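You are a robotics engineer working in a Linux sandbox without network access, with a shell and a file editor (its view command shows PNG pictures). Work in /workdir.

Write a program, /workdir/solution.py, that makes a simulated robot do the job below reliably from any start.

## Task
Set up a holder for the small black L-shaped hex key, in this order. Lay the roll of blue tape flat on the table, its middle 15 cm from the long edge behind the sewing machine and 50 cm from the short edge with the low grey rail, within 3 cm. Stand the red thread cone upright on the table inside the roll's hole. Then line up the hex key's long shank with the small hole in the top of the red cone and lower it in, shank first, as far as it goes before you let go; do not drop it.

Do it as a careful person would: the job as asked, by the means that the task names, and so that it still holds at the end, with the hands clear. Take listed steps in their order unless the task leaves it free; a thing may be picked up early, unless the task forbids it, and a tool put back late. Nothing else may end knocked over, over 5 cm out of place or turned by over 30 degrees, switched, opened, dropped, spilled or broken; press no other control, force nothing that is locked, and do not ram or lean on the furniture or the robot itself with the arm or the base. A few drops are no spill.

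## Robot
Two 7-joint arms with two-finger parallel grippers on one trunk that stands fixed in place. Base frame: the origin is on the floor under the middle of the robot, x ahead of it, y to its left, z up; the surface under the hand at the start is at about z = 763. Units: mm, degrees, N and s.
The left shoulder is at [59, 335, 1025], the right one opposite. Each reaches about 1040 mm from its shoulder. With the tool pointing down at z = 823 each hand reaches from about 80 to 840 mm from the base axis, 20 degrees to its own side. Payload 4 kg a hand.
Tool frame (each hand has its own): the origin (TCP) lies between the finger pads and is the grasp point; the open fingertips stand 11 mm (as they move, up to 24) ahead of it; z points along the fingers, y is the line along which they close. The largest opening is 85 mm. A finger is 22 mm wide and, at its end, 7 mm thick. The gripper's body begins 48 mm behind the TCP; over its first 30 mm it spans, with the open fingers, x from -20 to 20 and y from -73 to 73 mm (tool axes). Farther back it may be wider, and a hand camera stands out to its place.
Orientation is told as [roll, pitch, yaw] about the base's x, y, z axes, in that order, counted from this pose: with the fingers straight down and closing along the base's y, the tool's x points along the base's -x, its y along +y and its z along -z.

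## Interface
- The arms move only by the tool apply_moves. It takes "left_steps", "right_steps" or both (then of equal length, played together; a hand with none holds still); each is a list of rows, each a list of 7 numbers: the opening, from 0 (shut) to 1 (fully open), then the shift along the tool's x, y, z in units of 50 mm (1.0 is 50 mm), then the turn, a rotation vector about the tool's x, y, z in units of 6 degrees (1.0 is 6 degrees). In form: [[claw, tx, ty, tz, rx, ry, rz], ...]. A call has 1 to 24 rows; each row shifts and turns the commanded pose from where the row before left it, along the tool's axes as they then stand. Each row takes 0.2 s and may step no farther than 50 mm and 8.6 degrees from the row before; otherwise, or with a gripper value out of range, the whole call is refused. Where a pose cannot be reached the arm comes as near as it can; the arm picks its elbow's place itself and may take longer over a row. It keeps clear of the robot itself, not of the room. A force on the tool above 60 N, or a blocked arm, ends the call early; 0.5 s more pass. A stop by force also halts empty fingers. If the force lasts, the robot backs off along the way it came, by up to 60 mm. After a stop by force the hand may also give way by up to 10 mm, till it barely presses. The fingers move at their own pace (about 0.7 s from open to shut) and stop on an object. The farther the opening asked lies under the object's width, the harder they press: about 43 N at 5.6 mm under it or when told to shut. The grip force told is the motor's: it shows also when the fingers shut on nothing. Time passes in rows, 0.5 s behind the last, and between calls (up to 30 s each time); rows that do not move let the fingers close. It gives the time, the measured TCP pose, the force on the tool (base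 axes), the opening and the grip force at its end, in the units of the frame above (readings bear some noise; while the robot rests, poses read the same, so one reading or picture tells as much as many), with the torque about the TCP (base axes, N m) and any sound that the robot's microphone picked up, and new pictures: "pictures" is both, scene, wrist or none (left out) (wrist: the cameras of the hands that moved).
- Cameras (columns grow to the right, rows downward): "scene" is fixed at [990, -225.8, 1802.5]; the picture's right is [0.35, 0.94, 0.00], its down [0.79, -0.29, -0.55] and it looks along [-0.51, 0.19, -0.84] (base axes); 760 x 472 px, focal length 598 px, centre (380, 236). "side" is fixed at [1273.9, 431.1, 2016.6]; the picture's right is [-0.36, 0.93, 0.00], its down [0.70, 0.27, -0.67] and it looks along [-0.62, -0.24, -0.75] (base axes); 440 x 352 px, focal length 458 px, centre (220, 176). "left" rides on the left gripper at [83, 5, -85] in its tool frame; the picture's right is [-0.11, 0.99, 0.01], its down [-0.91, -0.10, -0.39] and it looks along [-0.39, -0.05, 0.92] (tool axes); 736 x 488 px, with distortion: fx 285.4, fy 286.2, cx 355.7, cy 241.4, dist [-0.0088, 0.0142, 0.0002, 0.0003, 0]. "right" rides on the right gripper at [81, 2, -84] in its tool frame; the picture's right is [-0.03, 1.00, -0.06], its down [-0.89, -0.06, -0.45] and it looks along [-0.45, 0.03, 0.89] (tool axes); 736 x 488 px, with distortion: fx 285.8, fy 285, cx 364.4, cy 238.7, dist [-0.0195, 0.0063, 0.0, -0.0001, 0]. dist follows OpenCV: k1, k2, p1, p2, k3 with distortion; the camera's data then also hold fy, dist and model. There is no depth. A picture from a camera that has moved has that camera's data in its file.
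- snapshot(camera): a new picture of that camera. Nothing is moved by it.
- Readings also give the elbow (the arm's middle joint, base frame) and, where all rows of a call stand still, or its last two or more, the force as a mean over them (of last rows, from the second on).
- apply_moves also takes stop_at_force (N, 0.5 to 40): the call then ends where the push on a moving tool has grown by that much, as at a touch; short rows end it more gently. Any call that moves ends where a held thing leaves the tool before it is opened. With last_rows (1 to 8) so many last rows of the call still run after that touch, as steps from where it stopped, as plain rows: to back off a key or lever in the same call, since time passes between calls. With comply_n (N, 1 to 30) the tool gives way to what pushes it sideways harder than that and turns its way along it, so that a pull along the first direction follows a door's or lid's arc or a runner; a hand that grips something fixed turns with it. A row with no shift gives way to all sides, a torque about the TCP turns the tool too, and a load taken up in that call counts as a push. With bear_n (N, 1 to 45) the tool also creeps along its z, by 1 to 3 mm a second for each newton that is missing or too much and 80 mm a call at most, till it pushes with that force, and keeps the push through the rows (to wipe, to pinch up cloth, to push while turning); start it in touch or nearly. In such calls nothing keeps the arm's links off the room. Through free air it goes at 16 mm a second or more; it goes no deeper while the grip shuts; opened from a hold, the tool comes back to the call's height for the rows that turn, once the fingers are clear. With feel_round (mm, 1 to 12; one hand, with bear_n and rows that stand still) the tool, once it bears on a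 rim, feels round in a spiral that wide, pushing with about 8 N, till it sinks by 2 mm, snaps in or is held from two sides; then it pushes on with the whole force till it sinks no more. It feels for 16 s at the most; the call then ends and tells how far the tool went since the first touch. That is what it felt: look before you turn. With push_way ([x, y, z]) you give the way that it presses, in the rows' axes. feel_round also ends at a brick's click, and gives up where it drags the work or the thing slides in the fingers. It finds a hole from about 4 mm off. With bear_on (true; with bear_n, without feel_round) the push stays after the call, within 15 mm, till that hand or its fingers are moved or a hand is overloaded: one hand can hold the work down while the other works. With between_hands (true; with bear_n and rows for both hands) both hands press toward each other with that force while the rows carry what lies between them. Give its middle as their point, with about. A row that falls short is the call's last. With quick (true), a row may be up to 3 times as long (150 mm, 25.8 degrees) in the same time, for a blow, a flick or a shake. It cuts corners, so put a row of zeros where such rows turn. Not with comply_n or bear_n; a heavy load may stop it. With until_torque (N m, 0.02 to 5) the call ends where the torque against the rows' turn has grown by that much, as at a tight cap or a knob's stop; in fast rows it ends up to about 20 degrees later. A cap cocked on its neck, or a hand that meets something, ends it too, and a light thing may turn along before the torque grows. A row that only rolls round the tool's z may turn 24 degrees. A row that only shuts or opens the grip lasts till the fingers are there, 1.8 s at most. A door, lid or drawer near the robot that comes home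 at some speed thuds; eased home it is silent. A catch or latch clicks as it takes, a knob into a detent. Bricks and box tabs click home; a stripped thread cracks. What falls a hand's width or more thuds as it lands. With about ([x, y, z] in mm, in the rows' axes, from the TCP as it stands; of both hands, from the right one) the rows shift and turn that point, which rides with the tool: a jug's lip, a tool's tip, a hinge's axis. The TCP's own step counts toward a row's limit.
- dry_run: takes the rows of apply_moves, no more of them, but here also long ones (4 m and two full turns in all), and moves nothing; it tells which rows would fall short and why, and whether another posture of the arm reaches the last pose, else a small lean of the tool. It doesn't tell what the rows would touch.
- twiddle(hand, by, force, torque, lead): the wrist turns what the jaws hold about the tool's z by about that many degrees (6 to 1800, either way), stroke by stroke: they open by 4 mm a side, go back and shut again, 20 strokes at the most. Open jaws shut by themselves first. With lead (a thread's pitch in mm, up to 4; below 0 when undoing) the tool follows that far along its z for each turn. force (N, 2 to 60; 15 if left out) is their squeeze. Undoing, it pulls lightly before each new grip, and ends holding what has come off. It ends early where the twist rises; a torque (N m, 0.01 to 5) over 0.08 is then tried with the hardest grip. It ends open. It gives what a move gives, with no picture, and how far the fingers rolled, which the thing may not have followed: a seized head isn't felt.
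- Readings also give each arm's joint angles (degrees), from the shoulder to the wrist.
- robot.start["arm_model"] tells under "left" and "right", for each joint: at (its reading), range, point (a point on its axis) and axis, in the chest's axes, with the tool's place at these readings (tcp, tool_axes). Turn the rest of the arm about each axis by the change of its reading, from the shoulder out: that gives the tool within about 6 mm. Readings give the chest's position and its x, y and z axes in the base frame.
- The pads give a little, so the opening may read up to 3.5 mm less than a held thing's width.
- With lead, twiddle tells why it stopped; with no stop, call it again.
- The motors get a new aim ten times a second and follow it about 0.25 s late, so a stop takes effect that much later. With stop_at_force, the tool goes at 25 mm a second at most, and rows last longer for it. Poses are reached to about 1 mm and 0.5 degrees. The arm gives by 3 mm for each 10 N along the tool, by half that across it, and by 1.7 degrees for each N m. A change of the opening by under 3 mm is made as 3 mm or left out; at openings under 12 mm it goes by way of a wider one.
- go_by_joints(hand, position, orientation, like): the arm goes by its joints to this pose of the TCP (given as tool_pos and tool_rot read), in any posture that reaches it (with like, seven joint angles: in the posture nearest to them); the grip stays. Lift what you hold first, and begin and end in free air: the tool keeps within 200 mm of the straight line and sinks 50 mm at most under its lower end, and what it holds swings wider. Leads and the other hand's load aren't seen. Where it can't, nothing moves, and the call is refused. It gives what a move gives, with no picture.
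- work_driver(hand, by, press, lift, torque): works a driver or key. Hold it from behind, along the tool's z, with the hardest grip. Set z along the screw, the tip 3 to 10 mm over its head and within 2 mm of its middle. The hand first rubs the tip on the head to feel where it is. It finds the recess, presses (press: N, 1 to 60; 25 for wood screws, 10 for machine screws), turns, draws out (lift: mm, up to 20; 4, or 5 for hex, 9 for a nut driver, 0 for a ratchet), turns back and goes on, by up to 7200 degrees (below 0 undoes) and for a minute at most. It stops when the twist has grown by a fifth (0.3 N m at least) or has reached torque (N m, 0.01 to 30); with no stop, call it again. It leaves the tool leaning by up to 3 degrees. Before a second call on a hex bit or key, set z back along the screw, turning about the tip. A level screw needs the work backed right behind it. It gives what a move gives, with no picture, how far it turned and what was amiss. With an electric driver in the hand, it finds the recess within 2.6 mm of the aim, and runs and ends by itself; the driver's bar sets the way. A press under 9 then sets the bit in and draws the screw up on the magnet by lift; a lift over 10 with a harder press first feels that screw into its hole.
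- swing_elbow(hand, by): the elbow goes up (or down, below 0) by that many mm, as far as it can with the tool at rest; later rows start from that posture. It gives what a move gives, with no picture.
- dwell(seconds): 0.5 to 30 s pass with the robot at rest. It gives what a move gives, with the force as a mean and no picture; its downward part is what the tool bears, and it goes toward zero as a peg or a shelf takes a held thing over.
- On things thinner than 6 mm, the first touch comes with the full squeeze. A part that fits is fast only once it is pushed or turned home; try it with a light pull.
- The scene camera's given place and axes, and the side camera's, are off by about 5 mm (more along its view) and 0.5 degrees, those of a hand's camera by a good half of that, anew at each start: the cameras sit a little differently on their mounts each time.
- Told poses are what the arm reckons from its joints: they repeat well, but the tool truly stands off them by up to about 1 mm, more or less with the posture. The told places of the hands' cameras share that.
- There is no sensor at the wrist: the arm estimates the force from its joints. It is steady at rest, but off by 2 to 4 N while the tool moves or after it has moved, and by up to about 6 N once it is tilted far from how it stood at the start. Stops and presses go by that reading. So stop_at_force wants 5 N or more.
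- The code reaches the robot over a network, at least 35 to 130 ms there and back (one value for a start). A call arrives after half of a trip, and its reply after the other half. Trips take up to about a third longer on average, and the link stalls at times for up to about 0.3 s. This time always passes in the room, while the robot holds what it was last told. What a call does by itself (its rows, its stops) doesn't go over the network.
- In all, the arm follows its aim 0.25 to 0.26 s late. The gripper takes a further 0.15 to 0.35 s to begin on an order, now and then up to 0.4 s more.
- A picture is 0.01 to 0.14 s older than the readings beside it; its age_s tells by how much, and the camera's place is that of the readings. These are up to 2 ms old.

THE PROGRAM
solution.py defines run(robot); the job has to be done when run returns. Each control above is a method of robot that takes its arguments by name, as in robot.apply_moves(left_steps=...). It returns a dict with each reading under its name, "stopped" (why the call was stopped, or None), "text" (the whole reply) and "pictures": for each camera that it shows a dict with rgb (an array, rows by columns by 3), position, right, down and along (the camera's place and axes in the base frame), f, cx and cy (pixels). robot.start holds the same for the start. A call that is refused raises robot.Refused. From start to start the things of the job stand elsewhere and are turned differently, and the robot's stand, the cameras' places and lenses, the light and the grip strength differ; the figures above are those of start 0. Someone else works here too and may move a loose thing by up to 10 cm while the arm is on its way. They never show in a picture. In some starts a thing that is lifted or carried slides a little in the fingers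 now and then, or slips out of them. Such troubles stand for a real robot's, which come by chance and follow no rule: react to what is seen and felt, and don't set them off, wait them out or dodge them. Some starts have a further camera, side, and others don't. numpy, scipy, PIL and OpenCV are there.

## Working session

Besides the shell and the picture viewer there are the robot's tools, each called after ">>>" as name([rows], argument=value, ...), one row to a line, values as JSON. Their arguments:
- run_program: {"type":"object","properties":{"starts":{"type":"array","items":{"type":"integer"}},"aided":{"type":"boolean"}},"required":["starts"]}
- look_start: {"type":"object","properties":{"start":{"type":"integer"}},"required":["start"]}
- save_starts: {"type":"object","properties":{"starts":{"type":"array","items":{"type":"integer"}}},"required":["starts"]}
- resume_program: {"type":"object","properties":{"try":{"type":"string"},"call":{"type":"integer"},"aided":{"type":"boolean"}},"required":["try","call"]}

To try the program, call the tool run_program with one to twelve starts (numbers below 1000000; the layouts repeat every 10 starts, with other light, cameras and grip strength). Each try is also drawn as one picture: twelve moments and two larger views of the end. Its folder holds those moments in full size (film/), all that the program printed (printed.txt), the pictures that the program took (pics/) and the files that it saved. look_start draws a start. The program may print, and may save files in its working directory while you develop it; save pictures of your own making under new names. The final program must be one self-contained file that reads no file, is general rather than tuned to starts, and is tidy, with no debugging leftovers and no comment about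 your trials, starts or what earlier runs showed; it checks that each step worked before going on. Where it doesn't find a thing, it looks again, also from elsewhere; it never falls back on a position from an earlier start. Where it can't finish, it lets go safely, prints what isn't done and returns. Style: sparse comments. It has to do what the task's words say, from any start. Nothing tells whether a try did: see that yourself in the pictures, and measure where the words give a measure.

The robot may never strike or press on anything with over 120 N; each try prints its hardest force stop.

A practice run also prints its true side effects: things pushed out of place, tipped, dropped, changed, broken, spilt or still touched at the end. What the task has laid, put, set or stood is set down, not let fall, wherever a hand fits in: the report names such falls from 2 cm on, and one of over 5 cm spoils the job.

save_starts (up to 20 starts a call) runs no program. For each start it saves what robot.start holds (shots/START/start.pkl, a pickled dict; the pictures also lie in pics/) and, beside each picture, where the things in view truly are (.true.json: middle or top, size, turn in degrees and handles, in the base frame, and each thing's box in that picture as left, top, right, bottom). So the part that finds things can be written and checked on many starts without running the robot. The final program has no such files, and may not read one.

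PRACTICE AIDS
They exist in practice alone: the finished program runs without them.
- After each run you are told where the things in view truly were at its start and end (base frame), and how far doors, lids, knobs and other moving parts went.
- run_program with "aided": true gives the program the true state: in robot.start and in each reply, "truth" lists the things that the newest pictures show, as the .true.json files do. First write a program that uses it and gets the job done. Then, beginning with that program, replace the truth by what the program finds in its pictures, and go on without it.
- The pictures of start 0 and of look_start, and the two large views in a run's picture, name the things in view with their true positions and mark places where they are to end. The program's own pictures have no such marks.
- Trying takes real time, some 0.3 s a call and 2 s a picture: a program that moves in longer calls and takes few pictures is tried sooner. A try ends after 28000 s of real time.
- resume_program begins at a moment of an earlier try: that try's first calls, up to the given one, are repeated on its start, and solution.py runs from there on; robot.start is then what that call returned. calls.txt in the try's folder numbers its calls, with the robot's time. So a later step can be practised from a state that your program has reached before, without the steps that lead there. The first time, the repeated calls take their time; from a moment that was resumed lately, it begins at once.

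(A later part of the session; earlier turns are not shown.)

```bash
cd /workdir && cat dev/p4_kin.py dev/p5_arms.py
```

```text
# ---------------------------------------------------------------- the arms' kinematics

def line(start, end, step=30.0, turn_step=7.0, long_way=False):
    """Evenly spaced poses after start, up to end."""
    turn = Rotation.from_matrix(end[1] @ start[1].T).as_rotvec(degrees=True)
    if long_way:
        turn = turn - 360 * unit(turn)
    count = int(max(1, np.ceil(norm(end[0] - start[0]) / step), np.ceil(norm(turn) / turn_step)))
    shares = np.arange(1, count + 1)[:, None] / count
    return list(zip(start[0] + shares * (end[0] - start[0]), spin(shares * turn) @ start[1]))


def route(poses, step=30.0, turn_step=7.0):
    return [pose for a, b in zip(poses, poses[1:]) for pose in line(a, b, step, turn_step)]


def shifted(pose, by):
    return pose[0] + by, pose[1]


def backed(pose, by):
    return shifted(pose, -by * pose[1][:, 2])


def in_poses(points, poses):
    return np.array([position + points @ frame.T for position, frame in poses])


def apart(a, b):
    """The distance between two poses, a degree counting as a millimetre."""
    return max(norm(a[0] - b[0]), np.degrees(Rotation.from_matrix(a[1].T @ b[1]).magnitude()))


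def nearest(grasps, pose):
    return min((grasp for _, grasp in grasps), key=partial(apart, pose), default=NOWHERE)


def zyz_angles(matrix, branch):
    return [np.arctan2(branch * matrix[1, 2], branch * matrix[0, 2]), branch * np.arccos(np.clip(matrix[2, 2], -1, 1)),
            np.arctan2(branch * matrix[2, 1], -branch * matrix[2, 0])]


class Chain:
    """One arm's joints, turned back to where they all read zero and the arm points straight up."""

    def __init__(self, start, side):
        model = start["arm_model"][side]
        chest = np.array(start["chest axes"], float)
        points = np.array([*model["point"], model["tcp"]]) @ chest + start["chest position"]
        ways = unit(np.array([*model["axis"], *model["tool_axes"]]) @ chest)
        for k, reading in enumerate(model["at"]):
            back = spin(-reading * ways[k]).T
            points[k + 1:] = (points[k + 1:] - points[k]) @ back + points[k]
            ways[k + 1:] = ways[k + 1:] @ back
        self.base, self.links = points[0], np.diff(points, axis=0)
        self.ways, self.tool = ways[:7], axes(ways[9], ways[7])
        self.crosses = np.cross(np.eye(3), self.ways[:, None])
        self.shoulder = level(points[0]) + UP * points[1, 2]
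        self.upper, self.fore, self.hand = np.diff(points[1::2, 2])
        self.limits = np.array(model["range"], float).T
        self.limits[0, 3] = 18.0  # the elbow stays bent

    def forward(self, joints):
        """The tool's pose, a point on each joint's axis, and these axes."""
        a = np.radians(joints)[:, None, None]
        turns = np.eye(3) + np.sin(a) * self.crosses + (1 - np.cos(a)) * (self.crosses @ self.crosses)
        frame, points, ways = np.eye(3), [self.base], []
        for turn, link, way in zip(turns, self.links, self.ways):
            frame = frame @ turn
            ways.append(frame @ way)
            points.append(points[-1] + frame @ link)
        return (points[-1], frame @ self.tool), np.array(points[:7]), np.array(ways)

    def slack(self, joints):
        """The room to the nearest limit; the elbow's bend needs less, as it follows from the pose alone."""
        return (np.minimum(joints - self.limits[0], self.limits[1] - joints) * [1, 1, 1, 2.5, 1, 1, 1]).min()

    def elbow_room(self, wrists):
        """How far the elbow is from its limits with the wrist at these places."""
        cosine = (norm(wrists - self.shoulder) ** 2 - self.upper ** 2 - self.fore ** 2) / (2 * self.upper * self.fore)
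        bend = np.degrees(np.arccos(np.clip(cosine, -1, 1)))
        return np.minimum(bend - self.limits[0, 3], self.limits[1, 3] - bend)

    def postures(self, pose, swings=(0.0,)):
        """Joint angles for a pose, with the elbow swung by the given angles from straight up."""
        reach = backed(pose, self.hand)[0] - self.shoulder
        out = (self.upper ** 2 - self.fore ** 2 + reach @ reach) / (2 * norm(reach))
        if abs(out) >= self.upper:
            return []
        way, found = unit(reach), []
        for swing in swings:
            rise = spin(way * swing) @ axes(way, UP)[:, 0]
            upper = way * out + rise * np.sqrt(self.upper ** 2 - out ** 2)
            hinge = np.cross(rise, way)
            shoulder, elbow = (axes(link, np.cross(hinge, link)) for link in (upper, reach - upper))
            first = min((zyz_angles(shoulder, branch) for branch in (1, -1)), key=lambda q: abs(q[2]))
            for branch in (1, -1):
                last = zyz_angles(elbow.T @ pose[1] @ self.tool.T, branch)
                joints = np.array([*np.degrees(first), angle(upper, reach - upper), *np.degrees(last)])
                found.append(joints * np.sign(self.ways.sum(1)))
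        return [joints for joints in found if self.slack(joints) > 5]

    def track(self, joints, poses, slack=3.0):
        """Joint angles along the poses with the least joint motion; None if they run into a limit."""
        found = []
        for position, frame in poses:
            for _ in range(6):
                (tcp, tool), points, ways = self.forward(joints)
                error = np.concatenate([position - tcp, 100 * np.cross(tool.T, frame.T).sum(0)])
                if norm(error) < 2:
                    break
                slopes = np.vstack([np.cross(ways, tcp - points).T, 200 * ways.T])
                joints = joints + np.degrees(slopes.T @ np.linalg.solve(slopes @ slopes.T + 25 * np.eye(6), error))
            else:
                return None
            if self.slack(joints) < slack:
                return None
            found.append(joints)
        return found


# ---------------------------------------------------------------- the arms

class Arm:
    """One arm with its gripper and camera. readings is shared with the other arm."""

    def __init__(self, robot, side, readings):
        self.robot, self.side, self.readings = robot, side, readings
        self.chain = Chain(robot.start, side)
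        self.opening = FULL_OPENING
        self.load = None  # what it holds, in the tool's frame
        self.mount, self.mount_share = np.zeros(3), 0.6
        self.first_view = self.view_of(robot.start["pictures"][side])
        position, frame = self.pose
        self.eye, self.gaze = (self.first_view.place - position) @ frame, self.first_view.axes[2] @ frame

    def reading(self, name):
        return np.array(self.readings[f"{self.side}_{name}"], float)

    @property
    def pose(self):
        turn = Rotation.from_euler("xyz", self.reading("tool_rot"), degrees=True)
        return self.reading("tool_pos"), turn.as_matrix() @ TOOL_DOWN

    @property
    def joints(self):
        return self.reading("joint angles")

    @property
    def held(self):
        return self.load.carried(NOWHERE, self.pose)

    @property
    def loaded(self):
        return self.load is not None and self.reading("grip_width") > 0.35 * self.load.WIDTH

    def hold(self, thing):
        self.load = thing.carried(self.pose, NOWHERE)

    def view_of(self, picture):
        if self.mount_share < 0.8 and self.reading("grip_width") > FULL_OPENING - 1:
            mount, share = calibrate(View(picture), self.pose)
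            if share > self.mount_share:
                self.mount, self.mount_share = mount, share
        return View(picture, self.mount)

    def look(self):
        return self.view_of(self.robot.snapshot(camera=self.side)["pictures"][self.side])

    def looking(self, place, target):
        """The pose in which the camera looks from a place at a target."""
        outward = level(target - self.chain.shoulder)
        frame = axes(target - place, outward) @ axes(self.gaze, heading(0.0)).T
        return place - frame @ self.eye, frame

    def call(self, control, **arguments):
        try:
            self.readings.update(control(**arguments))
        except self.robot.Refused as refusal:
            raise Setback(f"the {self.side} arm refused a move: {refusal}") from None
        return self.readings["stopped"]

    def follow(self, poses, **options):
        for first in range(0, len(poses), 24):
            part = [self.pose, *poses[first:first + 24]]
            rows = [[self.opening / FULL_OPENING, *(b[0] - a[0]) @ a[1] / 50,
                     *Rotation.from_matrix(a[1].T @ b[1]).as_rotvec(degrees=True) / 6] for a, b in zip(part, part[1:])]
            stopped = self.call(self.robot.apply_moves, **{f"{self.side}_steps": np.array(rows).tolist()}, **options)
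            if stopped:
                return stopped
        return None

    def expect_at(self, pose, stopped):
        if stopped or apart(self.pose, pose) > 8:
            raise Setback(f"the {self.side} hand did not get where it was sent: {stopped or 'out of reach'}")

    def move(self, *poses, step=30.0, **options):
        self.expect_at(poses[-1], self.follow(route([self.pose, *poses], step), **options))

    def move_joints(self, pose, joints):
        angles = Rotation.from_matrix(pose[1] @ TOOL_DOWN).as_euler("xyz", degrees=True)
        self.expect_at(pose, self.call(self.robot.go_by_joints, hand=self.side, position=pose[0].tolist(),
                                       orientation=angles.tolist(), like=joints.tolist()))

    def feel(self, pose, step, expected=0.0):
        """Goes toward a pose till it touches, and returns how far short it ended.

        A stop that comes sooner than expected is tried again, as the force reading is noisy.
        """
        for _ in range(4):
            before = self.pose
            stopped = self.follow(line(before, pose, step, 2.0), stop_at_force=TOUCH_FORCE)
            if not stopped or "as was asked" not in stopped:
                self.expect_at(pose, stopped)
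                return 0.0
            if apart(self.pose, pose) < expected or apart(self.pose, before) < 2:
                break
        return apart(self.pose, pose)

    def grip(self, opening):
        self.opening = opening
        self.follow([self.pose] * 3)

    def let_go(self, opening):
        self.load = None
        self.grip(opening)


def hand_spheres(opening):
    """Spheres (x, y, z, radius, in the tool's frame) that wrap the fingers, the gripper, its camera and the wrist."""
    half, tip = opening / 2, tip_reach(opening)
    finger = np.array([*((x, half + 5, tip - back, 7) for x in (-5, 5) for back in (7, 19, 31)),
                       *np.linspace((0, half + 12, tip - 48, 18), (0, 44 + half / 5, -62, 22), 3)])
    body = [*((0, 0, z, 45) for z in range(-90, -280, -45)), (88, 0, -98, 35), (55, 0, -125, 30), (50, 0, -175, 45)]
    return np.concatenate([finger, finger * [1, -1, 1, 1], body])


def crowding(gap):
    return np.maximum(AMPLE_GAP - gap, 0)


class Space:
    """The room that one arm has, between the things on the table and the rest of the robot."""
    LINK_RADIUS = 50.0

    def __init__(self, table, obstacles, chain, other_chain, other_joints):
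        self.table, self.chain = table, chain
        pose, points, _ = other_chain.forward(other_joints)
        robot = [in_poses(hand_spheres(FULL_OPENING)[:, :3], [pose])[0],
                 np.linspace(points[1], points[3], 12), np.linspace(points[3], points[5], 10),
                 np.linspace(chain.shoulder - 280 * UP, chain.shoulder, 8), np.linspace(700 * UP, 1800 * UP, 25)]
        self.robot, self.obstacles = cKDTree(np.concatenate(robot)), cKDTree(obstacles)

    def gaps(self, centres, radii):
        places = self.table.local(centres)
        reach = np.max(radii) + AMPLE_GAP
        return np.min([self.obstacles.query(centres, distance_upper_bound=reach)[0],
                       self.robot.query(centres, distance_upper_bound=reach + self.LINK_RADIUS)[0] - self.LINK_RADIUS,
                       *(((fixture - places) * [1, 1, -1]).max(-1) for fixture in FIXTURES),
                       STRIP[0] - places[..., 0]], 0) - radii

    def hand_gaps(self, poses, opening, load=None):
        spheres = hand_spheres(opening)
        if load:
            spheres = np.concatenate([spheres, np.pad(load.points[::len(load.points) // 75 + 1], ((0, 0), (0, 1)))])
        centres, radii = in_poses(spheres[:, :3], poses), spheres[:, 3]
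        places = self.table.local(centres)
        in_table = (places[..., 2] - radii < -4) & (places[..., 1] + radii > self.table.edge)
        return np.where(in_table, 0, self.gaps(centres, radii)).min(1)

    def track(self, joints, poses, slack=8.0):
        """The joint angles at the last pose, if the arm gets through all of them with its forearm clear."""
        path = self.chain.track(joints, poses, slack)
        if path is None:
            return None
        points = np.array([self.chain.forward(joints)[1] for joints in path[::-3]])
        forearm = np.linspace(points[:, 3], points[:, 5], 6)
        clear = min(self.gaps(forearm, self.LINK_RADIUS).min(), forearm[..., 2].min() - self.table.z - self.LINK_RADIUS)
        return path[-1] if clear > 2 * slack else None

    def passage(self, start, end, opening, load, long_way=False):
        """The best clear way for the hand and its load: straight, round a side, or else over the top."""
        poses = [start, *line(start, end, 25.0, 12.0, long_way)]
        ramp = np.clip((0.5 - abs(np.linspace(-0.5, 0.5, len(poses)))) / 0.35, 0, 1)[:, None]
        side = np.cross(UP, unit(level(end[0] - start[0])))
        detours = [(0, 0 * ramp)] + [(400 + rise, UP * rise + 0 * ramp) for rise in (70, 130, 180)]
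        for size, sign in product(range(30, 250, 35), (1, -1)):
            detours += [(0.3 * size, sign * size * side * ramp), (0.6 * size, sign * size * side + 0 * ramp)]
        best, least = None, np.inf
        for cost, offsets in sorted(detours, key=lambda detour: detour[0]):
            if cost > least:
                break
            way = route([start, *map(shifted, poses, offsets), end], 26.0, 13.0)
            room = self.chain.elbow_room(in_poses(-self.chain.hand * UP, way))
            if room.min() < min(4.0, room[[0, -1]].min() - 0.3):
                continue
            gaps = self.hand_gaps(way, opening, load)
            overhang = np.maximum(60 - self.table.local(np.array([p for p, _ in way]))[:, :2].min(1), 0)
            cost += 3 * crowding(gaps).max() + 3 * crowding(gaps).mean() + 8 * overhang.mean()
            if gaps.min() > min(LEAST_GAP, gaps[0] - 1) and cost < least:
                best, least = way, cost
        return best

    def ways(self, start, load, endings):
        """Clear ways to carry the load from start through one of the endings, with that ending."""
        opening = load.WIDTH
        for ending in endings:
            if not all(self.chain.postures(pose, SWINGS[:5]) for pose in ending):
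                continue
            if self.hand_gaps(route(ending), load.OPENING).min() < LEAST_GAP:
                continue
            gaps = self.hand_gaps([start, ending[0], *route(ending[:-1])], opening, load)
            if gaps.min() < min(LEAST_GAP, gaps[0] - 1):
                continue
            far_turn = Rotation.from_matrix(ending[0][1] @ start[1].T).magnitude() > np.radians(110)
            for long_way in (False, True)[:1 + far_turn]:
                way = self.passage(start, ending[0], opening, load, long_way)
                if way:
                    yield way, ending

    def sweeps(self, start, load, endings):
        """Like ways, for fingertips that sweep the load over the table."""
        for touch, end in endings:
            swept = load.carried(NOWHERE, start).carried(touch, NOWHERE)
            gaps = self.hand_gaps([touch, *line(touch, end, 15.0)], Key.SPAN, swept)
            if gaps.min() > min(LEAST_GAP, gaps[0] - 1):
                yield line(start, touch), [touch, end]
```

```bash
cd /workdir && head -c 29000 dev/p6_job.py
```

```text
# ---------------------------------------------------------------- the job

@dataclass
class Errand:
    grasps: object  # thing -> costs and poses of the hand
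    endings: object  # thing, grasp -> lists of poses for the last part of its way
    opening: float
    lift: float  # 0 for a stroke over the table


class Job:
    def __init__(self, robot):
        readings = dict(robot.start)
        self.robot = robot
        self.arms = [Arm(robot, side, readings) for side in ("right", "left")]
        self.table = None
        self.things = {}
        self.clutter = np.zeros((0, 3))
        self.rests = {}
        self.take_key = Errand(self.edge_grasps, self.into_cone, Key.OPENING, Key.LIFT)
        self.edge_sightings = [0.0]
        self.takeable = {}
        self.key_let_go = False
        self.undone = list(STEPS)

    @property
    def goal(self):
        return self.table.point(GOAL_FROM_RAIL_EDGE, GOAL_FROM_BACK_EDGE)

    def other(self, arm):
        return self.arms[arm is self.arms[0]]

    def space(self, arm, without=None, other_joints=None):
        other = self.other(arm)
        obstacles = [self.clutter] + [thing.points for kind, thing in self.things.items() if kind is not without]
        return Space(self.table, np.concatenate(obstacles), arm.chain, other.chain,
                     other.joints if other_joints is None else other_joints)

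    # ---- getting about

    def aloft(self, pose):
        return backed(pose, max(self.table.z + TRAVEL_HEIGHT - pose[0][2], 0) / max(-pose[1][2, 2], 0.5))

    def rise(self, arm):
        pose, space = arm.pose, self.space(arm)
        missing = self.table.z + TRAVEL_HEIGHT - pose[0][2]
        if missing < 10:
            return
        homeward = unit(level(arm.chain.shoulder - pose[0]))
        ends = [shifted(pose, missing * (UP + share * homeward)) for share in (0, 0.5, 1)]
        if pose[1][2, 2] < -0.5:
            ends.insert(0, self.aloft(pose))
        arm.move(next((end for end in ends if space.track(arm.joints, line(pose, end), 1.0) is not None), ends[0]))

    def travel(self, arm, pose, joints):
        if abs(arm.joints - joints).max() < 5 and apart(arm.pose, pose) < 5:
            return
        self.rise(arm)
        arm.move_joints(pose, joints)

    def viewpoint(self, arm, target, places, other_joints=None):
        """A pose and posture to look at a target from the first of the places that can be had, or nearer home."""
        space = self.space(arm, other_joints=other_joints)
        for pull, place in product(range(0, 500, 40), places):
            pose = arm.looking(place + pull * unit(level(arm.chain.shoulder - place)), target)
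            if space.hand_gaps([pose], FULL_OPENING)[0] > AMPLE_GAP - 1:
                for joints in arm.chain.postures(pose, SWINGS[:3]):
                    if space.track(joints, [pose], 12.0) is not None:
                        return pose, joints
        return None

    def look_at(self, arm, target, places):
        viewpoint = self.viewpoint(arm, target, places)
        if not viewpoint:
            return []
        self.travel(arm, *viewpoint)
        return [arm.look()]

    def park(self, arm):
        if arm not in self.rests:
            along, aim = (200, 300) if arm.side == "right" else (820, 720)
            rest = self.viewpoint(arm, self.table.point(aim, 130), [self.table.point(along, 160, 450)])
            self.rests[arm] = rest or (arm.pose, arm.joints)
        self.travel(arm, *self.rests[arm])
        if arm.opening < FULL_OPENING:
            arm.grip(FULL_OPENING)

    # ---- looking

    def find_table(self):
        fixed = [View(picture, weight=0.05) for name, picture in self.robot.start["pictures"].items()
                 if name in ("scene", "side")]
        views = [arm.first_view for arm in self.arms] + fixed
        for tilt in (25, 20, -60, 0):
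            self.table = locate_table(views, locate_roll(views, ROUGH_TABLE_Z, 20))
            if self.table:
                break
            for arm in self.arms:
                arm.follow(line(arm.pose, (arm.pose[0] + 20 * UP, spin([0, tilt, 0]) @ arm.pose[1])))
                views.append(arm.look())
        else:
            raise Setback("the table's edges or the roll are not in sight")
        views = self.survey()
        self.touch_table()
        self.table = locate_table(views, self.locate(Roll, views)) or self.table

    def touch_table(self):
        """Takes the table's height from a light touch on a free spot."""
        for spot, arm in product(self.free_spots(self.table.point(300, 150)), self.arms):
            pose = backed((spot, downward(unit(level(spot - arm.chain.shoulder)), 0)), tip_reach(Key.OPENING))
            for joints in arm.chain.postures(self.aloft(pose)):
                if self.space(arm).track(joints, line(self.aloft(pose), pose)) is not None:
                    self.travel(arm, self.aloft(pose), joints)
                    arm.opening = Key.OPENING
                    arm.move(backed(pose, 25))
                    if arm.feel(backed(pose, -20), 2.5):
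                        self.table.corner[2] += arm.pose[0][2] - pose[0][2]
                    return

    def locate(self, kind, views, near=None):
        if kind is Roll:
            thing = locate_roll(views, self.table.z, 0.5, self.table)
        elif kind is Cone:
            thing = locate_cone(views, self.table, self.things.get(Roll))
        else:
            thing = locate_key(views, self.table, near)
        self.things.pop(kind, None)
        if thing:
            self.things[kind] = thing
        return thing

    def survey(self):
        for arm in sorted(self.arms, key=lambda arm: -arm.pose[0][2]):
            self.park(arm)
        views = [arm.look() for arm in self.arms]
        for kind in (Roll, Cone, Key):
            self.locate(kind, views)
        self.clutter = locate_clutter(views, self.table, self.things.values())
        return views

    def find(self, kind):
        """The thing as last seen, or as found by a closer look at each part of the table."""
        for along, inward in product((400, 620, 180, 840), (130, 330)):
            if kind in self.things:
                break
            arm, target = self.arms[along > 500], self.table.point(along, inward)
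            self.park(self.other(arm))
            views = self.look_at(arm, target, [self.table.point(along, min(inward + 60, 300), 360)])
            if views:
                self.locate(kind, views)
        if kind not in self.things:
            raise Setback(f"the {kind.NAME} is nowhere to be seen")
        return self.things[kind]

    # ---- taking and putting

    def plan(self, thing, errand):
        """An arm, a grasp and the posture over it from which the errand can be run."""
        options = []
        for arm in self.arms:
            space = self.space(arm, type(thing), self.rests[self.other(arm)][1])
            for cost, grasp in errand.grasps(thing):
                if arm.chain.postures(grasp, SWINGS[:5]):
                    gap = space.hand_gaps([backed(grasp, back) for back in (0, 30, 60, 100)], errand.opening).min()
                    outward = level(grasp[0] - arm.chain.shoulder)
                    cost += 0.1 * angle(level(grasp[1][:, 0]), outward) + 0.05 * norm(outward) + 2 * crowding(gap)
                    if gap > LEAST_GAP:
                        options.append((cost, arm, space, grasp))
        for _, arm, space, grasp in sorted(options, key=lambda option: option[0])[:150]:
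            entry, lifted, load = self.aloft(grasp), shifted(grasp, UP * errand.lift), thing.carried(grasp, NOWHERE)
            postures = [(joints, space.track(joints, route([entry, grasp, lifted])))
                        for joints in arm.chain.postures(entry, SWINGS)]
            postures = [pair for pair in postures if pair[1] is not None]
            ways = space.ways if errand.lift else space.sweeps
            for way, ending in islice(ways(lifted, load, errand.endings(thing, grasp)), 8 if postures else 0):
                for joints, at_lift in postures:
                    if space.track(at_lift, way + route(ending)) is not None:
                        return arm, grasp, joints
        return None

    def close_in(self, arm, kind, errand, grasp):
        """Brings the open fingers round the thing; False if it turns out to lie elsewhere."""
        arm.opening = errand.opening
        for back in (120, 50):
            arm.move(backed(grasp, back))
            planned, grasp = grasp, nearest(errand.grasps(self.look_again(arm, kind)), grasp)
            if apart(grasp, planned) > 15:
                return False
        seen = self.things[kind]
        arm.move(backed(grasp, 48))
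        if errand.lift:
            short = arm.feel(grasp, 5)
        else:
            arm.move(backed(grasp, 15))
            short = arm.feel(backed(grasp, -8), 1.5, 13) - 8
            seen = replace(seen, origin=seen.origin + UP * short)
        if abs(short) > 5:
            raise Setback(f"the fingers did not get round the {kind.NAME}")
        thing, shares = seen.refined([arm.look()], (3, 3, 0.01), (0.01, 0.01, 2), 1.0, reaches=(6, 4, 2))
        self.things[kind] = thing
        return shares[0] > 0.35 and apart(thing.pose_like(seen, arm.pose), arm.pose) < 6

    def look_again(self, arm, kind):
        view = arm.look()
        thing = self.locate(kind, [view], arm.pose[0])
        if not thing:
            raise Setback(f"the {kind.NAME} is no longer where it was")
        if kind is Key:
            self.edge_in(view, thing.origin)
        return thing

    def edge_in(self, view, near):
        edge = locate_edge(view, self.table, near)
        if edge is not None:
            self.edge_sightings.append(edge)
            self.table.edge = np.median(self.edge_sightings[-3:])

    def reach_for(self, kind, errands_for):
        """Brings a hand's open fingers round a thing, for the first of the errands that is feasible."""
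        for _ in range(6):
            for errand in errands_for(self.things[kind]):
                plan = self.plan(self.things[kind], errand)
                if plan:
                    break
            else:
                raise Setback(f"there is no way to take the {kind.NAME} where it is")
            arm, grasp, joints = plan
            self.park(self.other(arm))
            self.travel(arm, self.aloft(grasp), joints)
            if self.close_in(arm, kind, errand, grasp):
                return arm, errand
        raise Setback(f"the {kind.NAME} does not stay in place")

    def pick_up(self, arm, kind):
        arm.grip(0.0)
        arm.hold(self.things.pop(kind))
        arm.move(shifted(arm.pose, UP * kind.LIFT), step=8)
        self.check_hold(arm, [arm.look()])

    def fetch(self, kind, *endings):
        """Picks a thing up for the first of the endings that is feasible, and returns the arm and these."""
        errands = [Errand(kind.grasps, each, kind.OPENING, kind.LIFT) for each in endings]
        arm, errand = self.reach_for(kind, lambda thing: errands)
        self.pick_up(arm, kind)
        return arm, errand.endings

    def check_hold(self, arm, views):
        """Measures how the thing sits in the fingers now."""
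        name = arm.load.NAME
        if not arm.loaded:
            raise Setback(f"the {name} is not in the fingers")
        held, shares = arm.held.in_hand(views, arm.pose)
        if shares[0] < 0.35:
            raise Setback(f"the {name} does not sit in the fingers as it should")
        arm.hold(held)

    def choose_way(self, arm, thing, endings):
        space, load = self.space(arm, type(thing)), thing.carried(arm.pose, NOWHERE)
        for slack in (8.0, 2.0):
            for way, ending in islice(space.ways(arm.pose, load, endings(thing, arm.pose)), 30):
                if space.track(arm.joints, way + route(ending), slack) is not None:
                    return way, ending
        raise Setback(f"there is no way to move the {thing.NAME}")

    def carry(self, arm, endings):
        """Carries what is held to the beginning of an ending, and returns that ending."""
        way, ending = self.choose_way(arm, arm.held, endings)
        arm.move(*way, step=20)
        return ending

    def set_down(self, arm, spot_in):
        """Lowers what is held onto the table, at the spot that spot_in finds in the hand's view."""
        lift = arm.load.LIFT
        for _ in range(6):
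            view = arm.look()
            self.check_hold(arm, [view])
            above = arm.held.set_at(spot_in(view) + UP * lift).pose_like(arm.held, arm.pose)
            settled = apart(arm.pose, above) < 4
            arm.move(above, step=10)
            if settled:
                arm.move(above)
                if 0 < arm.feel(shifted(above, -UP * (lift + 10)), 2.5, 18) < 18:
                    return self.leave(arm)
                arm.move(above, step=10)
        raise Setback(f"the {arm.load.NAME} does not come down on the table")

    def leave(self, arm):
        arm.let_go(arm.load.OPENING)
        arm.move(backed(arm.pose, 45), step=12)

    def onto(self, spots, thing, pose):
        for spot, turn in product(spots, (0, 25, -25, 50, -50, 80, -80, 115, -115, 150, -150, 180)):
            down = thing.set_at(spot, turn).pose_like(thing, pose)
            yield [shifted(down, UP * thing.LIFT), down]

    def free_spots(self, near, without=None):
        """A few spots of the table with room around them, near a point and the goal but out of the holder's way."""
        spots = self.table.point(*np.mgrid[110:900:20, 110:380:20]).reshape(-1, 3)
        others = [self.clutter, self.goal + 60 * spokes(UP, 12)]
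        others += [thing.points for kind, thing in self.things.items() if kind is not without]
        room = cKDTree(np.concatenate(others)[:, :2]).query(spots[:, :2])[0]
        costs = norm(spots - self.table.under(near)) + 0.7 * norm(spots - self.goal) + 10 * np.maximum(120 - room, 0)
        for _ in range(3):
            spot = spots[costs.argmin()]
            costs[norm(spots - spot) < 100] = np.inf
            yield spot

    def aside(self, thing, pose):
        return self.onto(self.free_spots(pose[0], type(thing)), thing, pose)

    def put_aside(self, arm):
        ending = self.carry(arm, self.aside)
        spot = self.table.under(arm.load.carried(NOWHERE, ending[-1]).foot)
        self.set_down(arm, lambda view: spot)

    def move_aside(self, kind):
        self.put_aside(self.fetch(kind, self.aside)[0])

    def recover(self):
        """Puts down whatever is still held."""
        for arm in self.arms:
            with suppress(Setback):
                if arm.loaded:
                    self.park(self.other(arm))
                    views = [each.look() for each in self.arms]
                    for kind, thing in list(self.things.items()):
                        self.things[kind] = self.locate(kind, views) or thing
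                    self.carry(arm, self.aside)
            with suppress(Setback):
                if arm.loaded:
                    arm.feel(shifted(arm.pose, UP * (self.table.z - arm.pose[0][2])), 3)
            with suppress(Setback):
                if arm.load:
                    self.leave(arm)

    # ---- the three steps

    def lay_roll(self):
        radius = self.things[Roll].radius
        spots = self.goal + np.concatenate([offset * spokes(UP, 16) for offset in (0, 5, 10, 15)])
        others = {kind: thing.points for kind, thing in self.things.items() if kind is not Roll}
        gaps = {kind: cKDTree(points[:, :2]).query(spots[:, :2])[0] - radius
                for kind, points in {**others, None: self.clutter}.items()}
        best = (norm(spots - self.goal) + 2 * np.maximum(16 - np.min(list(gaps.values()), 0), 0)).argmin()
        if Key in gaps and gaps[Key][best] < AMPLE_GAP:
            return self.sweep_key(*self.reach_for(Key, self.strokes_aside))
        if Cone in gaps and gaps[Cone][best] < LEAST_GAP + 3:
            return self.move_aside(Cone)
        endings = partial(self.onto, [spots[best]])
        arm, _ = self.fetch(Roll, endings)
        self.carry(arm, endings)
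        self.set_down(arm, lambda view: spots[best])

    def roll_in(self, view):
        roll, shares = self.things[Roll].refined([view], (5, 5, 0.01), size=0.5, reaches=(8, 5, 3, 2))
        if shares[0] < 0.35:
            raise Setback("the roll is no longer where it was")
        self.things[Roll] = roll
        return roll.origin

    def stand_cone(self):
        if not self.things[Cone].upright:
            return self.move_aside(Cone)
        into_roll = partial(self.onto, [self.things[Roll].origin])
        arm, endings = self.fetch(Cone, into_roll, self.aside)
        if endings is not into_roll:
            return self.put_aside(arm)
        self.carry(arm, endings)
        self.set_down(arm, self.roll_in)

    def edge_grasps(self, key):
        """Grasps of the key's short arm, if enough of it juts over the back edge."""
        outward, askew = -key.arm @ self.table.inward, abs(key.shank @ self.table.inward)
        footing = self.table.local(key.origin)[1] - self.table.edge
        clear = (footing + 3.5 + 17 * askew) / max(outward, 0.01)
        return key.arm_grasps(max(clear, 20)) if outward > 0.9 and clear < 25 else []

    def edge_spot(self, along):
        return self.table.point(along, self.table.edge + Key.FOOTING)

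    def can_take(self, key, along, margin=0.0):
        """Whether the key could be taken into the cone if it lay at that place along the back edge."""
        for step in range(int((along - margin) // 20), int(-((-along - margin) // 20)) + 1):
            case = (key.size[1] > 0, step)
            if case not in self.takeable:
                there = key.after(self.edge_spot(20 * step), turn_between(key.arm, -self.table.inward))
                self.takeable[case] = bool(self.plan(there, self.take_key))
            if not self.takeable[case]:
                return False
        return True

    def stroke(self, spot, turn):
        def endings(key, pose):
            touch = nearest(key.strokes(spot, turn, 0.0), pose)
            return [[touch, key.after(spot, turn).pose_like(key, touch)]]

        return Errand(lambda key: key.strokes(spot, turn), endings, Key.SPAN, 0.0)

    def strokes_along(self, key, spots):
        """Each stroke that takes the key from spot to spot, with the number of its leg and the key before it."""
        for leg, spot in enumerate(spots):
            if norm(level(spot - key.foot)) < 1:
                continue
            turn = turn_between(key.arm, spot - key.foot)
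            if self.table.local(spot)[1] > 30:
                turn = (turn + 90) % 180 - 90
            twirls = int(abs(turn) > STEERING) + int(abs(turn) > 95)
            for stroke in [(None, turn / twirls) for _ in range(twirls)] + [(spot, 0 if twirls else turn)]:
                yield leg, key, self.stroke(*stroke)
                key = key.after(*stroke)

    def course_costs(self, key, courses):
        """Rough costs of pushing the key along each list of spots: for their length, turns and tight places."""
        legs = np.diff(courses, axis=1)
        passed = courses[:, :-1, None] + legs[:, :, None] * np.linspace(0.1, 1, 10)[:, None]
        others = np.concatenate([self.clutter] + [t.points for t in self.things.values() if not isinstance(t, Key)])
        room = cKDTree(others[::3, :2]).query(passed[..., :2], distance_upper_bound=100)[0] - Key.REACH
        reach = np.max([arm.chain.elbow_room(passed + UP * (arm.chain.hand + 20)) for arm in self.arms], 0)
        costs = (0.3 * norm(legs) + 0.3 * crowding(np.minimum(room, 4 * reach)).max(-1) ** 2).sum(1)
        way = key.arm
        for start, leg in zip(courses.swapaxes(0, 1), legs.swapaxes(0, 1)):
            turned = norm(np.cross(way, leg)) > np.sin(np.radians(STEERING)) * norm(leg) + 1e-6
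            costs += np.where(turned, np.where(self.table.local(start)[:, 1] > 38, 100, np.inf), 0)
            way = np.where(norm(leg)[:, None] > 1, unit(leg), way)
        return costs

    def first_strokes(self, key, ends):
        """The first stroke of the best courses that take the key through one of the ends, all strokes being feasible."""
        here = self.table.under(key.foot)
        bends = np.concatenate([here + np.outer(np.arange(-190, 200, 20), key.arm),
                                self.table.point(*np.mgrid[80:900:40, 60:400:40]).reshape(-1, 3)])
        courses = np.array([[here, bend, *end] for bend in [here, *bends[self.table.on_strip(bends, 50)]] for end in ends])
        costs = self.course_costs(key, courses) if ends else np.array([np.inf])
        for _ in range(25):
            if costs.min() == np.inf:
                return
            course = courses[costs.argmin()]
            strokes = list(self.strokes_along(key, course[1:]))
            leg = next((leg for leg, lying, errand in strokes if not self.plan(lying, errand)), None)
            if leg is None:
                yield from (errand for _, _, errand in strokes[:1])
                return
            same = norm(courses[:, :, None] - course[leg:leg + 2]) < 15
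            costs[(same[:, :-1, 0] & same[:, 1:, 1]).any(1)] = np.inf

    def strokes_aside(self, key):
        return self.first_strokes(key, [[spot] for spot in self.free_spots(key.foot, Key)])

    def key_errands(self, key):
        """Taking the key, or else a stroke toward a place at the back edge where it can be taken."""
        yield self.take_key
        here = self.table.local(key.foot)[0]
        places = (along for along in sorted(range(120, 900, 20), key=lambda along: abs(along - here))
                  if self.can_take(key, along, 10))
        ends = [[self.table.point(along, inward), self.edge_spot(along)]
                for along, inward in product(islice(places, 4), range(50, 380, 20))]
        if self.can_take(key, here):
            ends.append([self.table.under(key.foot), self.edge_spot(here)])
        yield from self.first_strokes(key, ends)

    def sweep_key(self, arm, errand):
        (touch, end), = errand.endings(self.things[Key], arm.pose)
        poses = route([arm.pose, arm.pose, touch, end], 8, 6)
        arm.follow(poses[:-2] + line(poses[-3], end, 3, 3), bear_n=SWEEP_FORCE)
        arm.grip(Key.SPAN + 6)
        arm.move(backed(arm.pose, 8), backed(arm.pose, 120))
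        self.look_again(arm, Key)

    def key_pose(self, key, pose, way, depth):
        """The hand's pose with the key's tip that deep in the cone and its short arm pointing that way."""
        corner = self.things[Cone].top + UP * (key.size[0] - depth) + way * np.clip(depth / 25, 0, 2.5)
        return key.hung_at(corner, way).pose_like(key, pose)

    def into_cone(self, key, pose):
        """Endings that turn the key shank down beside the cone, bring it over the hole and lower it."""
        cone, flat = self.things[Cone], key.set_at(key.foot)
        beside = self.table.along * np.sign((key.origin - cone.origin) @ self.table.along)
        for turn in sorted(range(-180, 180, 12), key=lambda t: angle(spin(UP * t) @ flat.shank, beside) + 0.1 * abs(t)):
            place = self.table.local(cone.origin + 200 * spin(UP * turn) @ flat.shank)
            low = key.set_at(self.table.point(*np.maximum(place[:2], 100), key.LIFT), turn)
            over, inside = (self.key_pose(key, pose, low.arm, depth) for depth in (-25, key.size[0] - 30))
            start = low.pose_like(key, pose)
            yield [start, (level(start[0]) + UP * over[0][2], over[1]), over, inside]

    def cone_in(self, views):
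        cone, shares = self.things[Cone].refined(views, (8, 8, 0.01), 0.3, 0.3, reaches=(12, 8, 5, 3, 2))
        if max(shares) < 0.4:
            raise Setback("the cone is no longer where it was")
        self.things[Cone] = cone

    def second_watcher(self, arm, poses):
        """Brings the other hand's camera to where it sees the hole, clear of the arm at the end of the poses."""
        helper, top, ahead = self.other(arm), self.things[Cone].top, unit(level(poses[-1][1][:, 2]))
        places = [top + 200 * spin(UP * turn) @ ahead + 240 * UP for turn in (0, 30, -30, 60, -60)]
        joints = (arm.chain.track(arm.joints, poses, 0.0) or [arm.joints])[-1]
        viewpoint = self.viewpoint(helper, top + 20 * UP, places, joints)
        if not viewpoint:
            return []
        self.travel(helper, *viewpoint)
        self.cone_in([helper.look()])
        return [helper]

    def lower_key(self, arm, watchers):
        """Lines the shank up with the hole and lowers it; True once the short arm rests on the rim."""
        length = arm.load.size[0]
        for depth in (-12, 25, length - 15):
            for _ in range(4):
                views = [watcher.look() for watcher in watchers]
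                self.check_hold(arm, views)
                key = arm.held
                if depth < 0:
                    self.cone_in(views)
                way, now = unit(level(key.arm)), (self.things[Cone].top - key.tip)[2]
                lined_up = self.key_pose(key, arm.pose, way, now)
                if apart(arm.pose, lined_up) < 3:
                    break
                if arm.feel(lined_up, 4):
                    return False
            if arm.feel(self.key_pose(key, arm.pose, way, depth), 5 if now > 0 else 3):
                return False
        return 0 < arm.feel(self.key_pose(arm.held, arm.pose, way, length + 5), 1.2, 10) < 13

    def fetch_key(self):
        """The key is too thin to be pinched off the table, so it is pushed to the edge and taken there."""
        self.takeable.clear()
        for _ in range(12):
            arm, errand = self.reach_for(Key, self.key_errands)
            if errand is self.take_key:
                self.pick_up(arm, Key)
                return arm
            self.sweep_key(arm, errand)
        raise Setback("the key does not come to lie at the table's edge")

    def insert_key(self):
        arm = self.fetch_key()
        _, upended, over, _ = self.carry(arm, self.into_cone)
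        watchers = [arm, *self.second_watcher(arm, route([arm.pose, upended, over]))]
        arm.move(upended, over, step=15)
        try:
            for _ in range(3):
                if self.lower_key(arm, watchers):
                    return self.release_key(arm)
                arm.move((level(arm.pose[0]) + UP * over[0][2], arm.pose[1]), step=8)
            raise Setback("the key does not go all the way into the cone")
        except Setback:
            arm.follow(line(arm.pose, (level(arm.pose[0]) + UP * over[0][2], arm.pose[1]), 8))
            raise

    def release_key(self, arm):
        way = arm.held.arm
        arm.let_go(14.0)
        self.key_let_go = True
        free = shifted(arm.pose, 2.5 * UP)
        arm.move(free, shifted(backed(free, 12), 6 * way), shifted(backed(free, 50), 15 * way), step=5)

    def key_is_seated(self):
        cone, views = self.things[Cone], []
        for arm, side in zip(self.arms, (-1, 1)):
            views += self.look_at(arm, cone.top, [cone.top + side * 90 * self.table.along + 240 * UP])
            self.park(arm)
        return bool(views) and key_on_rim(views, cone)

    def next_step(self):
        """Looks at the table and does the first step that is not done."""
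        if not self.table:
            self.find_table()
        self.survey()
        self.undone = list(STEPS)
        roll = self.find(Roll)
        if norm(level(roll.origin - self.goal)) > 23:
            cone = self.things.get(Cone)
            return self.move_aside(Cone) if cone and roll.surrounds(cone) else self.lay_roll()
        self.undone.pop(0)
        cone = self.find(Cone)
        if not (cone.upright and roll.surrounds(cone)):
            return self.stand_cone()
        self.undone.pop(0)
        if not (self.key_let_go and self.key_is_seated()):
            self.find(Key)
            return self.insert_key()
        self.undone.pop(0)


def run(robot):
    job = Job(robot)
    for _ in range(MOST_ROUNDS):
        try:
            job.next_step()
        except Setback as setback:
            print(f"Setback: {setback}")
            job.recover()
        if not job.undone:
            print("The holder is set up, with the key in it.")
            return
    for arm in job.arms if job.table else []:
        with suppress(Setback):
            job.park(arm)
    print("Not done: " + "; ".join(job.undone))
```

```bash
cd /workdir && cat dev/t_key.py; cat dev/common.py; cat dev/ed.py; cat dev/build.sh; cat dev/tail.py; cat dev/few.py; cat dev/brief.sh
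```

```text
src=open('dev/t_plan.py').read(); exec(src[:src.index('def show')])
def prep(s):
    job=mkjob(s); th=job.things
    th[Roll]=th[Roll].set_at(job.goal); th[Cone]=th[Cone].set_at(job.goal); return job
def story(job,rng):
    tb=job.table; out=[]; t=time.time()
    for _ in range(12):
        key=job.things[Key]; out.append('(%.0f,%.0f,%.0f)'%(*tb.local(key.foot)[:2],turn_between(key.arm,-tb.inward)))
        for e in job.key_errands(key):
            p=job.plan(key,e)
            if p: break
        else: out.append('NONE'); break
        arm,g,q=p; out.append(arm.side[0])
        if e is job.take_key: out.append('TAKE'); break
        (a,b),=e.endings(key,g); k=key.carried(a,b)
        job.things[Key]=k.set_at(k.foot+k.shank*rng.normal()*2.5+k.arm*rng.normal()*1.3,rng.normal()*1.5)
    return ' '.join(out)+' %.0fs'%(time.time()-t)
if __name__=='__main__':
  N=int(sys.argv[1])
  for s in map(int,sys.argv[2:]):
    job=prep(s); tb=job.table; k0=job.things[Key]; rng=np.random.default_rng(s)
    for n in range(N):
        k=replace(k0,size=k0.size*[1,(-1)**n])
        while n>1:
            k=k.set_at(tb.point(rng.uniform(100,680),rng.uniform(25,380)),rng.uniform(-180,180))
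            if norm(level(k.points-job.goal)).min()>68 and tb.local(k.points)[:,1].min()>0 and cKDTree(job.clutter).query(k.points)[0].min()>5: break
        job.things[Key]=k
        print(s,story(job,rng),flush=True)
import pickle,time,glob,json,sys
sys.path.insert(0,'dev')
from mont import mont
for f in sorted(glob.glob('dev/p[0-9]_*.py')): exec(compile(open(f).read(),f,'exec'))
np.set_printoptions(precision=2,suppress=True,linewidth=160)
def tool(d,h): return np.array(d[h+'_tool_pos']), Rotation.from_euler('xyz', d[h + '_tool_rot'], degrees=True).as_matrix() @ TOOL_DOWN
def start(s): return pickle.load(open(f'shots/{s}/start.pkl','rb'))
def mounts(d): return {h:calibrate(View(d["pictures"][h]),tool(d,h))[0] for h in ('left','right')}
def truth(s):
    T={}
    for f in glob.glob(f'shots/{s}/pics/*.true.json'):
        for o in json.load(open(f))['things']: T[o['name']]=o
    return T
def true_things(T):
    leaf=T["table's back leaf"]; U=heading(leaf['yaw']);V=np.cross(U,UP); goal=leaf['top']-110*U+11*V
    tb=Table(goal-500*U-150*V,V)
    k=T['hex key'];kx=heading(k['yaw']);ky=np.cross(UP,kx);kc=k['centre']+kx*46-ky*16.5
    return tb,{Roll:Roll(tb.under(T['masking tape']['centre']),np.eye(3),np.array([T['masking tape']['size'][0]/2])),
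      Cone:Cone(tb.under(T['red thread cone']['centre']),np.eye(3),np.array([118.])),
      Key:Key(tb.under(kc)+1.5*UP,axes(UP,-kx),np.array(Key.LENGTHS)*[1,-1])}
class Run:
        s.path=path if path.startswith('runs') else glob.glob('runs/'+path)[0]
        s.log=pickle.load(open(s.path+'/log.pkl','rb'))
        s.M={h:calibrate(View(s.pic(0,h)),tool(s.log[0][2],h))[0] for h in ('left','right')}
        s.snaps=[(i,e[1]['camera']) for i,e in enumerate(s.log) if e[0]=='snapshot']
    def pic(s,i,c=None):
        c=c or s.log[i][1]['camera']
        if i==0: f=f'{s.path}/pics/000_{c}.png'
        else:
            fs=sorted((f for f in glob.glob(s.path+'/pics/*.png') if '/000_' not in f),key=lambda f:int(f.split('/')[-1].split('_')[0]))
            f=fs[[k for k,_ in s.snaps].index(i)]; assert c in f
        return dict(s.log[i][2]['pictures'][c],rgb=cv2.imread(f)[...,::-1].copy())
    def view(s,i): return View(s.pic(i),s.M[s.log[i][1]['camera']])
    def state(s,i):
        while s.log[i][0]=='snapshot' or isinstance(s.log[i][2],str): i-=1
        return s.log[i][2]
    def pose(s,i,h=None): return tool(s.state(i),h or s.log[i][1]['camera'])
    def truth(s,i):
        T={}
        for e in s.log[:i+1]:
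            if not isinstance(e[2],str):
                for x in e[2].get('truth') or []: T[x['name']]=x
        return T
def overlay(pic,view,things,scale=3,box=None):
    px=np.concatenate([view.project(t.points) for t in things])
    lo,hi=box or (np.maximum(px.min(0)-30,0).astype(int),np.minimum(px.max(0)+30,view.size).astype(int))
    im=cv2.resize(np.ascontiguousarray(pic[lo[1]:hi[1],lo[0]:hi[0],::-1]),None,fx=scale,fy=scale,interpolation=cv2.INTER_CUBIC)
    for t,col in zip(things,[(0,255,0),(0,255,255),(255,255,0),(255,0,255)]):
        for o in t.outlines(view):
            for q in view.project(t.points[o.index]): cv2.circle(im,tuple(np.int32((q-lo+0.5)*scale)),1,col,-1)
    return im
def gray(a,lo,hi): return np.repeat(np.uint8(np.clip((a-lo)/(hi-lo),0,1)*255)[...,None],3,2)
def sub(f, a, b, n=1):
    f = [x for x in __import__('glob').glob(f'/workdir/dev/{f}*.py')][0]
    s = open(f).read()
    assert s.count(a) == n, (f, s.count(a), a)
    open(f, 'w').write(s.replace(a, b))
#!/bin/sh
cd /workdir
cat dev/p[0-9]_*.py > solution.py
[ "$1" = final ] || cat dev/tail.py $1 >> solution.py
python -m py_compile solution.py && wc -l solution.py


# ======== development harness
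import pickle, time, traceback
np.set_printoptions(precision=1, suppress=True, linewidth=200)
_out = open('dev.txt', 'w')
def say(*a): print(*a, file=_out, flush=True)
TRUTH = {}
class Spy:
    def __init__(s, robot):
        s.r, s.start, s.Refused, s.log, s.n = robot, robot.start, robot.Refused, [], 0
        s.note('start', {}, robot.start)
    def note(s, name, kw, o):
        q = dict(o); q['pictures'] = {c: {k: v for k, v in p.items() if k != 'rgb'} for c, p in (o.get('pictures') or {}).items()}
        s.log.append((name, kw, q))
        t = o.get('truth') or []
        if isinstance(t, dict): t = t.get('things') or [x for v in t.values() for x in (v['things'] if isinstance(v, dict) else v)]
        for x in t: TRUTH[x['name']] = x
        if name in ('apply_moves', 'go_by_joints'):
            h = kw.get('hand') or ('left' if 'left_steps' in kw else 'right')
            say('   #%d' % s.n, name[:5], h, 't', o['time'], np.array(o[h + '_tool_pos']), 'F', o[h + '_ft_force'], 'w', o[h + '_grip_width'], o[h + '_grasp_force'], 'q', np.array(o[h + '_joint angles']).round(), ('dq %.0f' % abs(np.subtract(kw['like'], o[h + '_joint angles'])).max()) if 'like' in kw else '', (o['stopped'] or '')[:140])
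    def __getattr__(s, name):
        def f(**kw):
            s.n += 1
            try: o = getattr(s.r, name)(**kw)
            except s.Refused as e:
                s.log.append((name, kw, str(e))); say('   #%d REFUSED' % s.n, name, e); raise
            s.note(name, kw, o)
            return o
        return f
def err(t):
    n = {Roll: 'masking tape', Cone: 'red thread cone', Key: 'hex key'}[type(t)]
    c = t.origin + 46 * t.shank + 16.5 * t.arm if isinstance(t, Key) else (t.origin + t.top) / 2
    txt = '%s at %s size %s tilt %.1f' % (t.NAME, c, t.size, angle(t.shank, -UP) if isinstance(t, Key) else angle(t.axis, UP))
    if n in TRUTH: txt += '  ERR %s true tilt %s size %s' % (c - TRUTH[n]['centre'], TRUTH[n]['tilt'], TRUTH[n]['size'][0])
    return txt
def wrap(cls, name, after):
    f = getattr(cls, name)
    def g(self, *a, **k):
        r = f(self, *a, **k); after(self, r, *a); return r
    setattr(cls, name, g)
def before(cls, name):
    f = getattr(cls, name)
    def g(self, *a, **k):
        say('==', name); return f(self, *a, **k)
    setattr(cls, name, g)
def table_err(job, r):
    say('table', job.goal, job.table.inward * 100)
    if "table's back leaf" in TRUTH:
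        leaf = TRUTH["table's back leaf"]; U = heading(leaf['yaw'])
        say('goal ERR', job.goal - (leaf['top'] - 110 * U + 11 * np.cross(U, UP)), [(a.mount, a.mount_share) for a in job.arms])
wrap(Job, 'locate', lambda j, r, kind, views, *a: say(' locate', len(views), err(r) if r else kind.NAME + ' NONE'))
wrap(Thing, 'in_hand', lambda t, r, v, pose: say(' hold', err(r[0]), 'shares', ['%.2f' % x for x in r[1]], 'moved', (r[0].origin - t.origin) @ pose[1], Rotation.from_matrix(r[0].axes @ t.axes.T).as_rotvec(degrees=True) @ pose[1]))
wrap(Job, 'roll_in', lambda j, r, *a: say(' roll_in', err(j.things[Roll])))
wrap(Job, 'cone_in', lambda j, r, *a: say(' cone_in', err(j.things[Cone])))
wrap(Job, 'close_in', lambda j, r, arm, kind, *a: say(' close_in', r, err(j.things[kind])))
wrap(Job, 'key_is_seated', lambda j, r, *a: say(' seated', r))
wrap(Arm, 'feel', lambda a, r, *x: say(' feel short %.1f' % r))
wrap(Job, 'find_table', table_err)
def edge_err(job, r, view, near):
    txt = ' edge %.1f' % job.table.edge
    if "table's back leaf" in TRUTH:
        leaf = TRUTH["table's back leaf"]; V = np.cross(heading(leaf['yaw']), UP)
        txt += ' ERR %.1f' % ((job.table.point(job.table.local(near)[0], job.table.edge) - leaf['top']) @ V + 139)
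    if Key in job.things:
        k = job.things[Key]; txt += ' key U %.0f footing %.1f askew %.1f' % (job.table.local(k.origin)[0], job.table.local(k.origin)[1] - job.table.edge, turn_between(k.arm, -job.table.inward))
    say(txt)
wrap(Job, 'edge_in', edge_err)
for n in ('survey', 'lay_roll', 'stand_cone', 'insert_key', 'put_aside', 'recover', 'lower_key', 'release_key', 'set_down', 'sweep_key', 'pick_up'): before(Job, n)
_init = Setback.__init__
def _sb(self, m): say('!! SETBACK', m); Exception.__init__(self, m)
Setback.__init__ = _sb
_run = run
def run(robot):
    spy = Spy(robot); t = time.process_time()
    try: _run(spy)
    finally:
        pickle.dump(spy.log, open('log.pkl', 'wb')); say('cpu', time.process_time() - t)
MOST_ROUNDS = 10
#!/bin/sh
# brief.sh RUN : key phase in short
awk '/== insert_key/{f=1} f' /workdir/runs/$1/dev.txt | awk '/== slide_key|== pick_up/{s=1} /== survey|^ locate/{s=0} s||/SETBACK|^ edge|close_in|seated/' | sed 's/ q \[.*\]  */ /; s/hex key at//; s/ apply / /' | cut -c1-${2:-130}
```

```bash
cd /workdir && ls shots/4 shots/4/pics; ls runs | tail -20
```

```text
shots/4:
pics
start.pkl

shots/4/pics:
000_left.json
000_left.png
000_left.true.json
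000_right.json
000_right.png
000_right.true.json
000_scene.json
000_scene.png
000_scene.true.json
000_side.json
000_side.png
000_side.true.json
017_start11
017_start12
017_start15
017_start17
017_start18
017_start19
018_start4
019_start1
020_start11
020_start16
020_start25
020_start4
021_start11
021_start16
021_start25
021_start4
022_start16
023_start16
024_start16
025_start16
```

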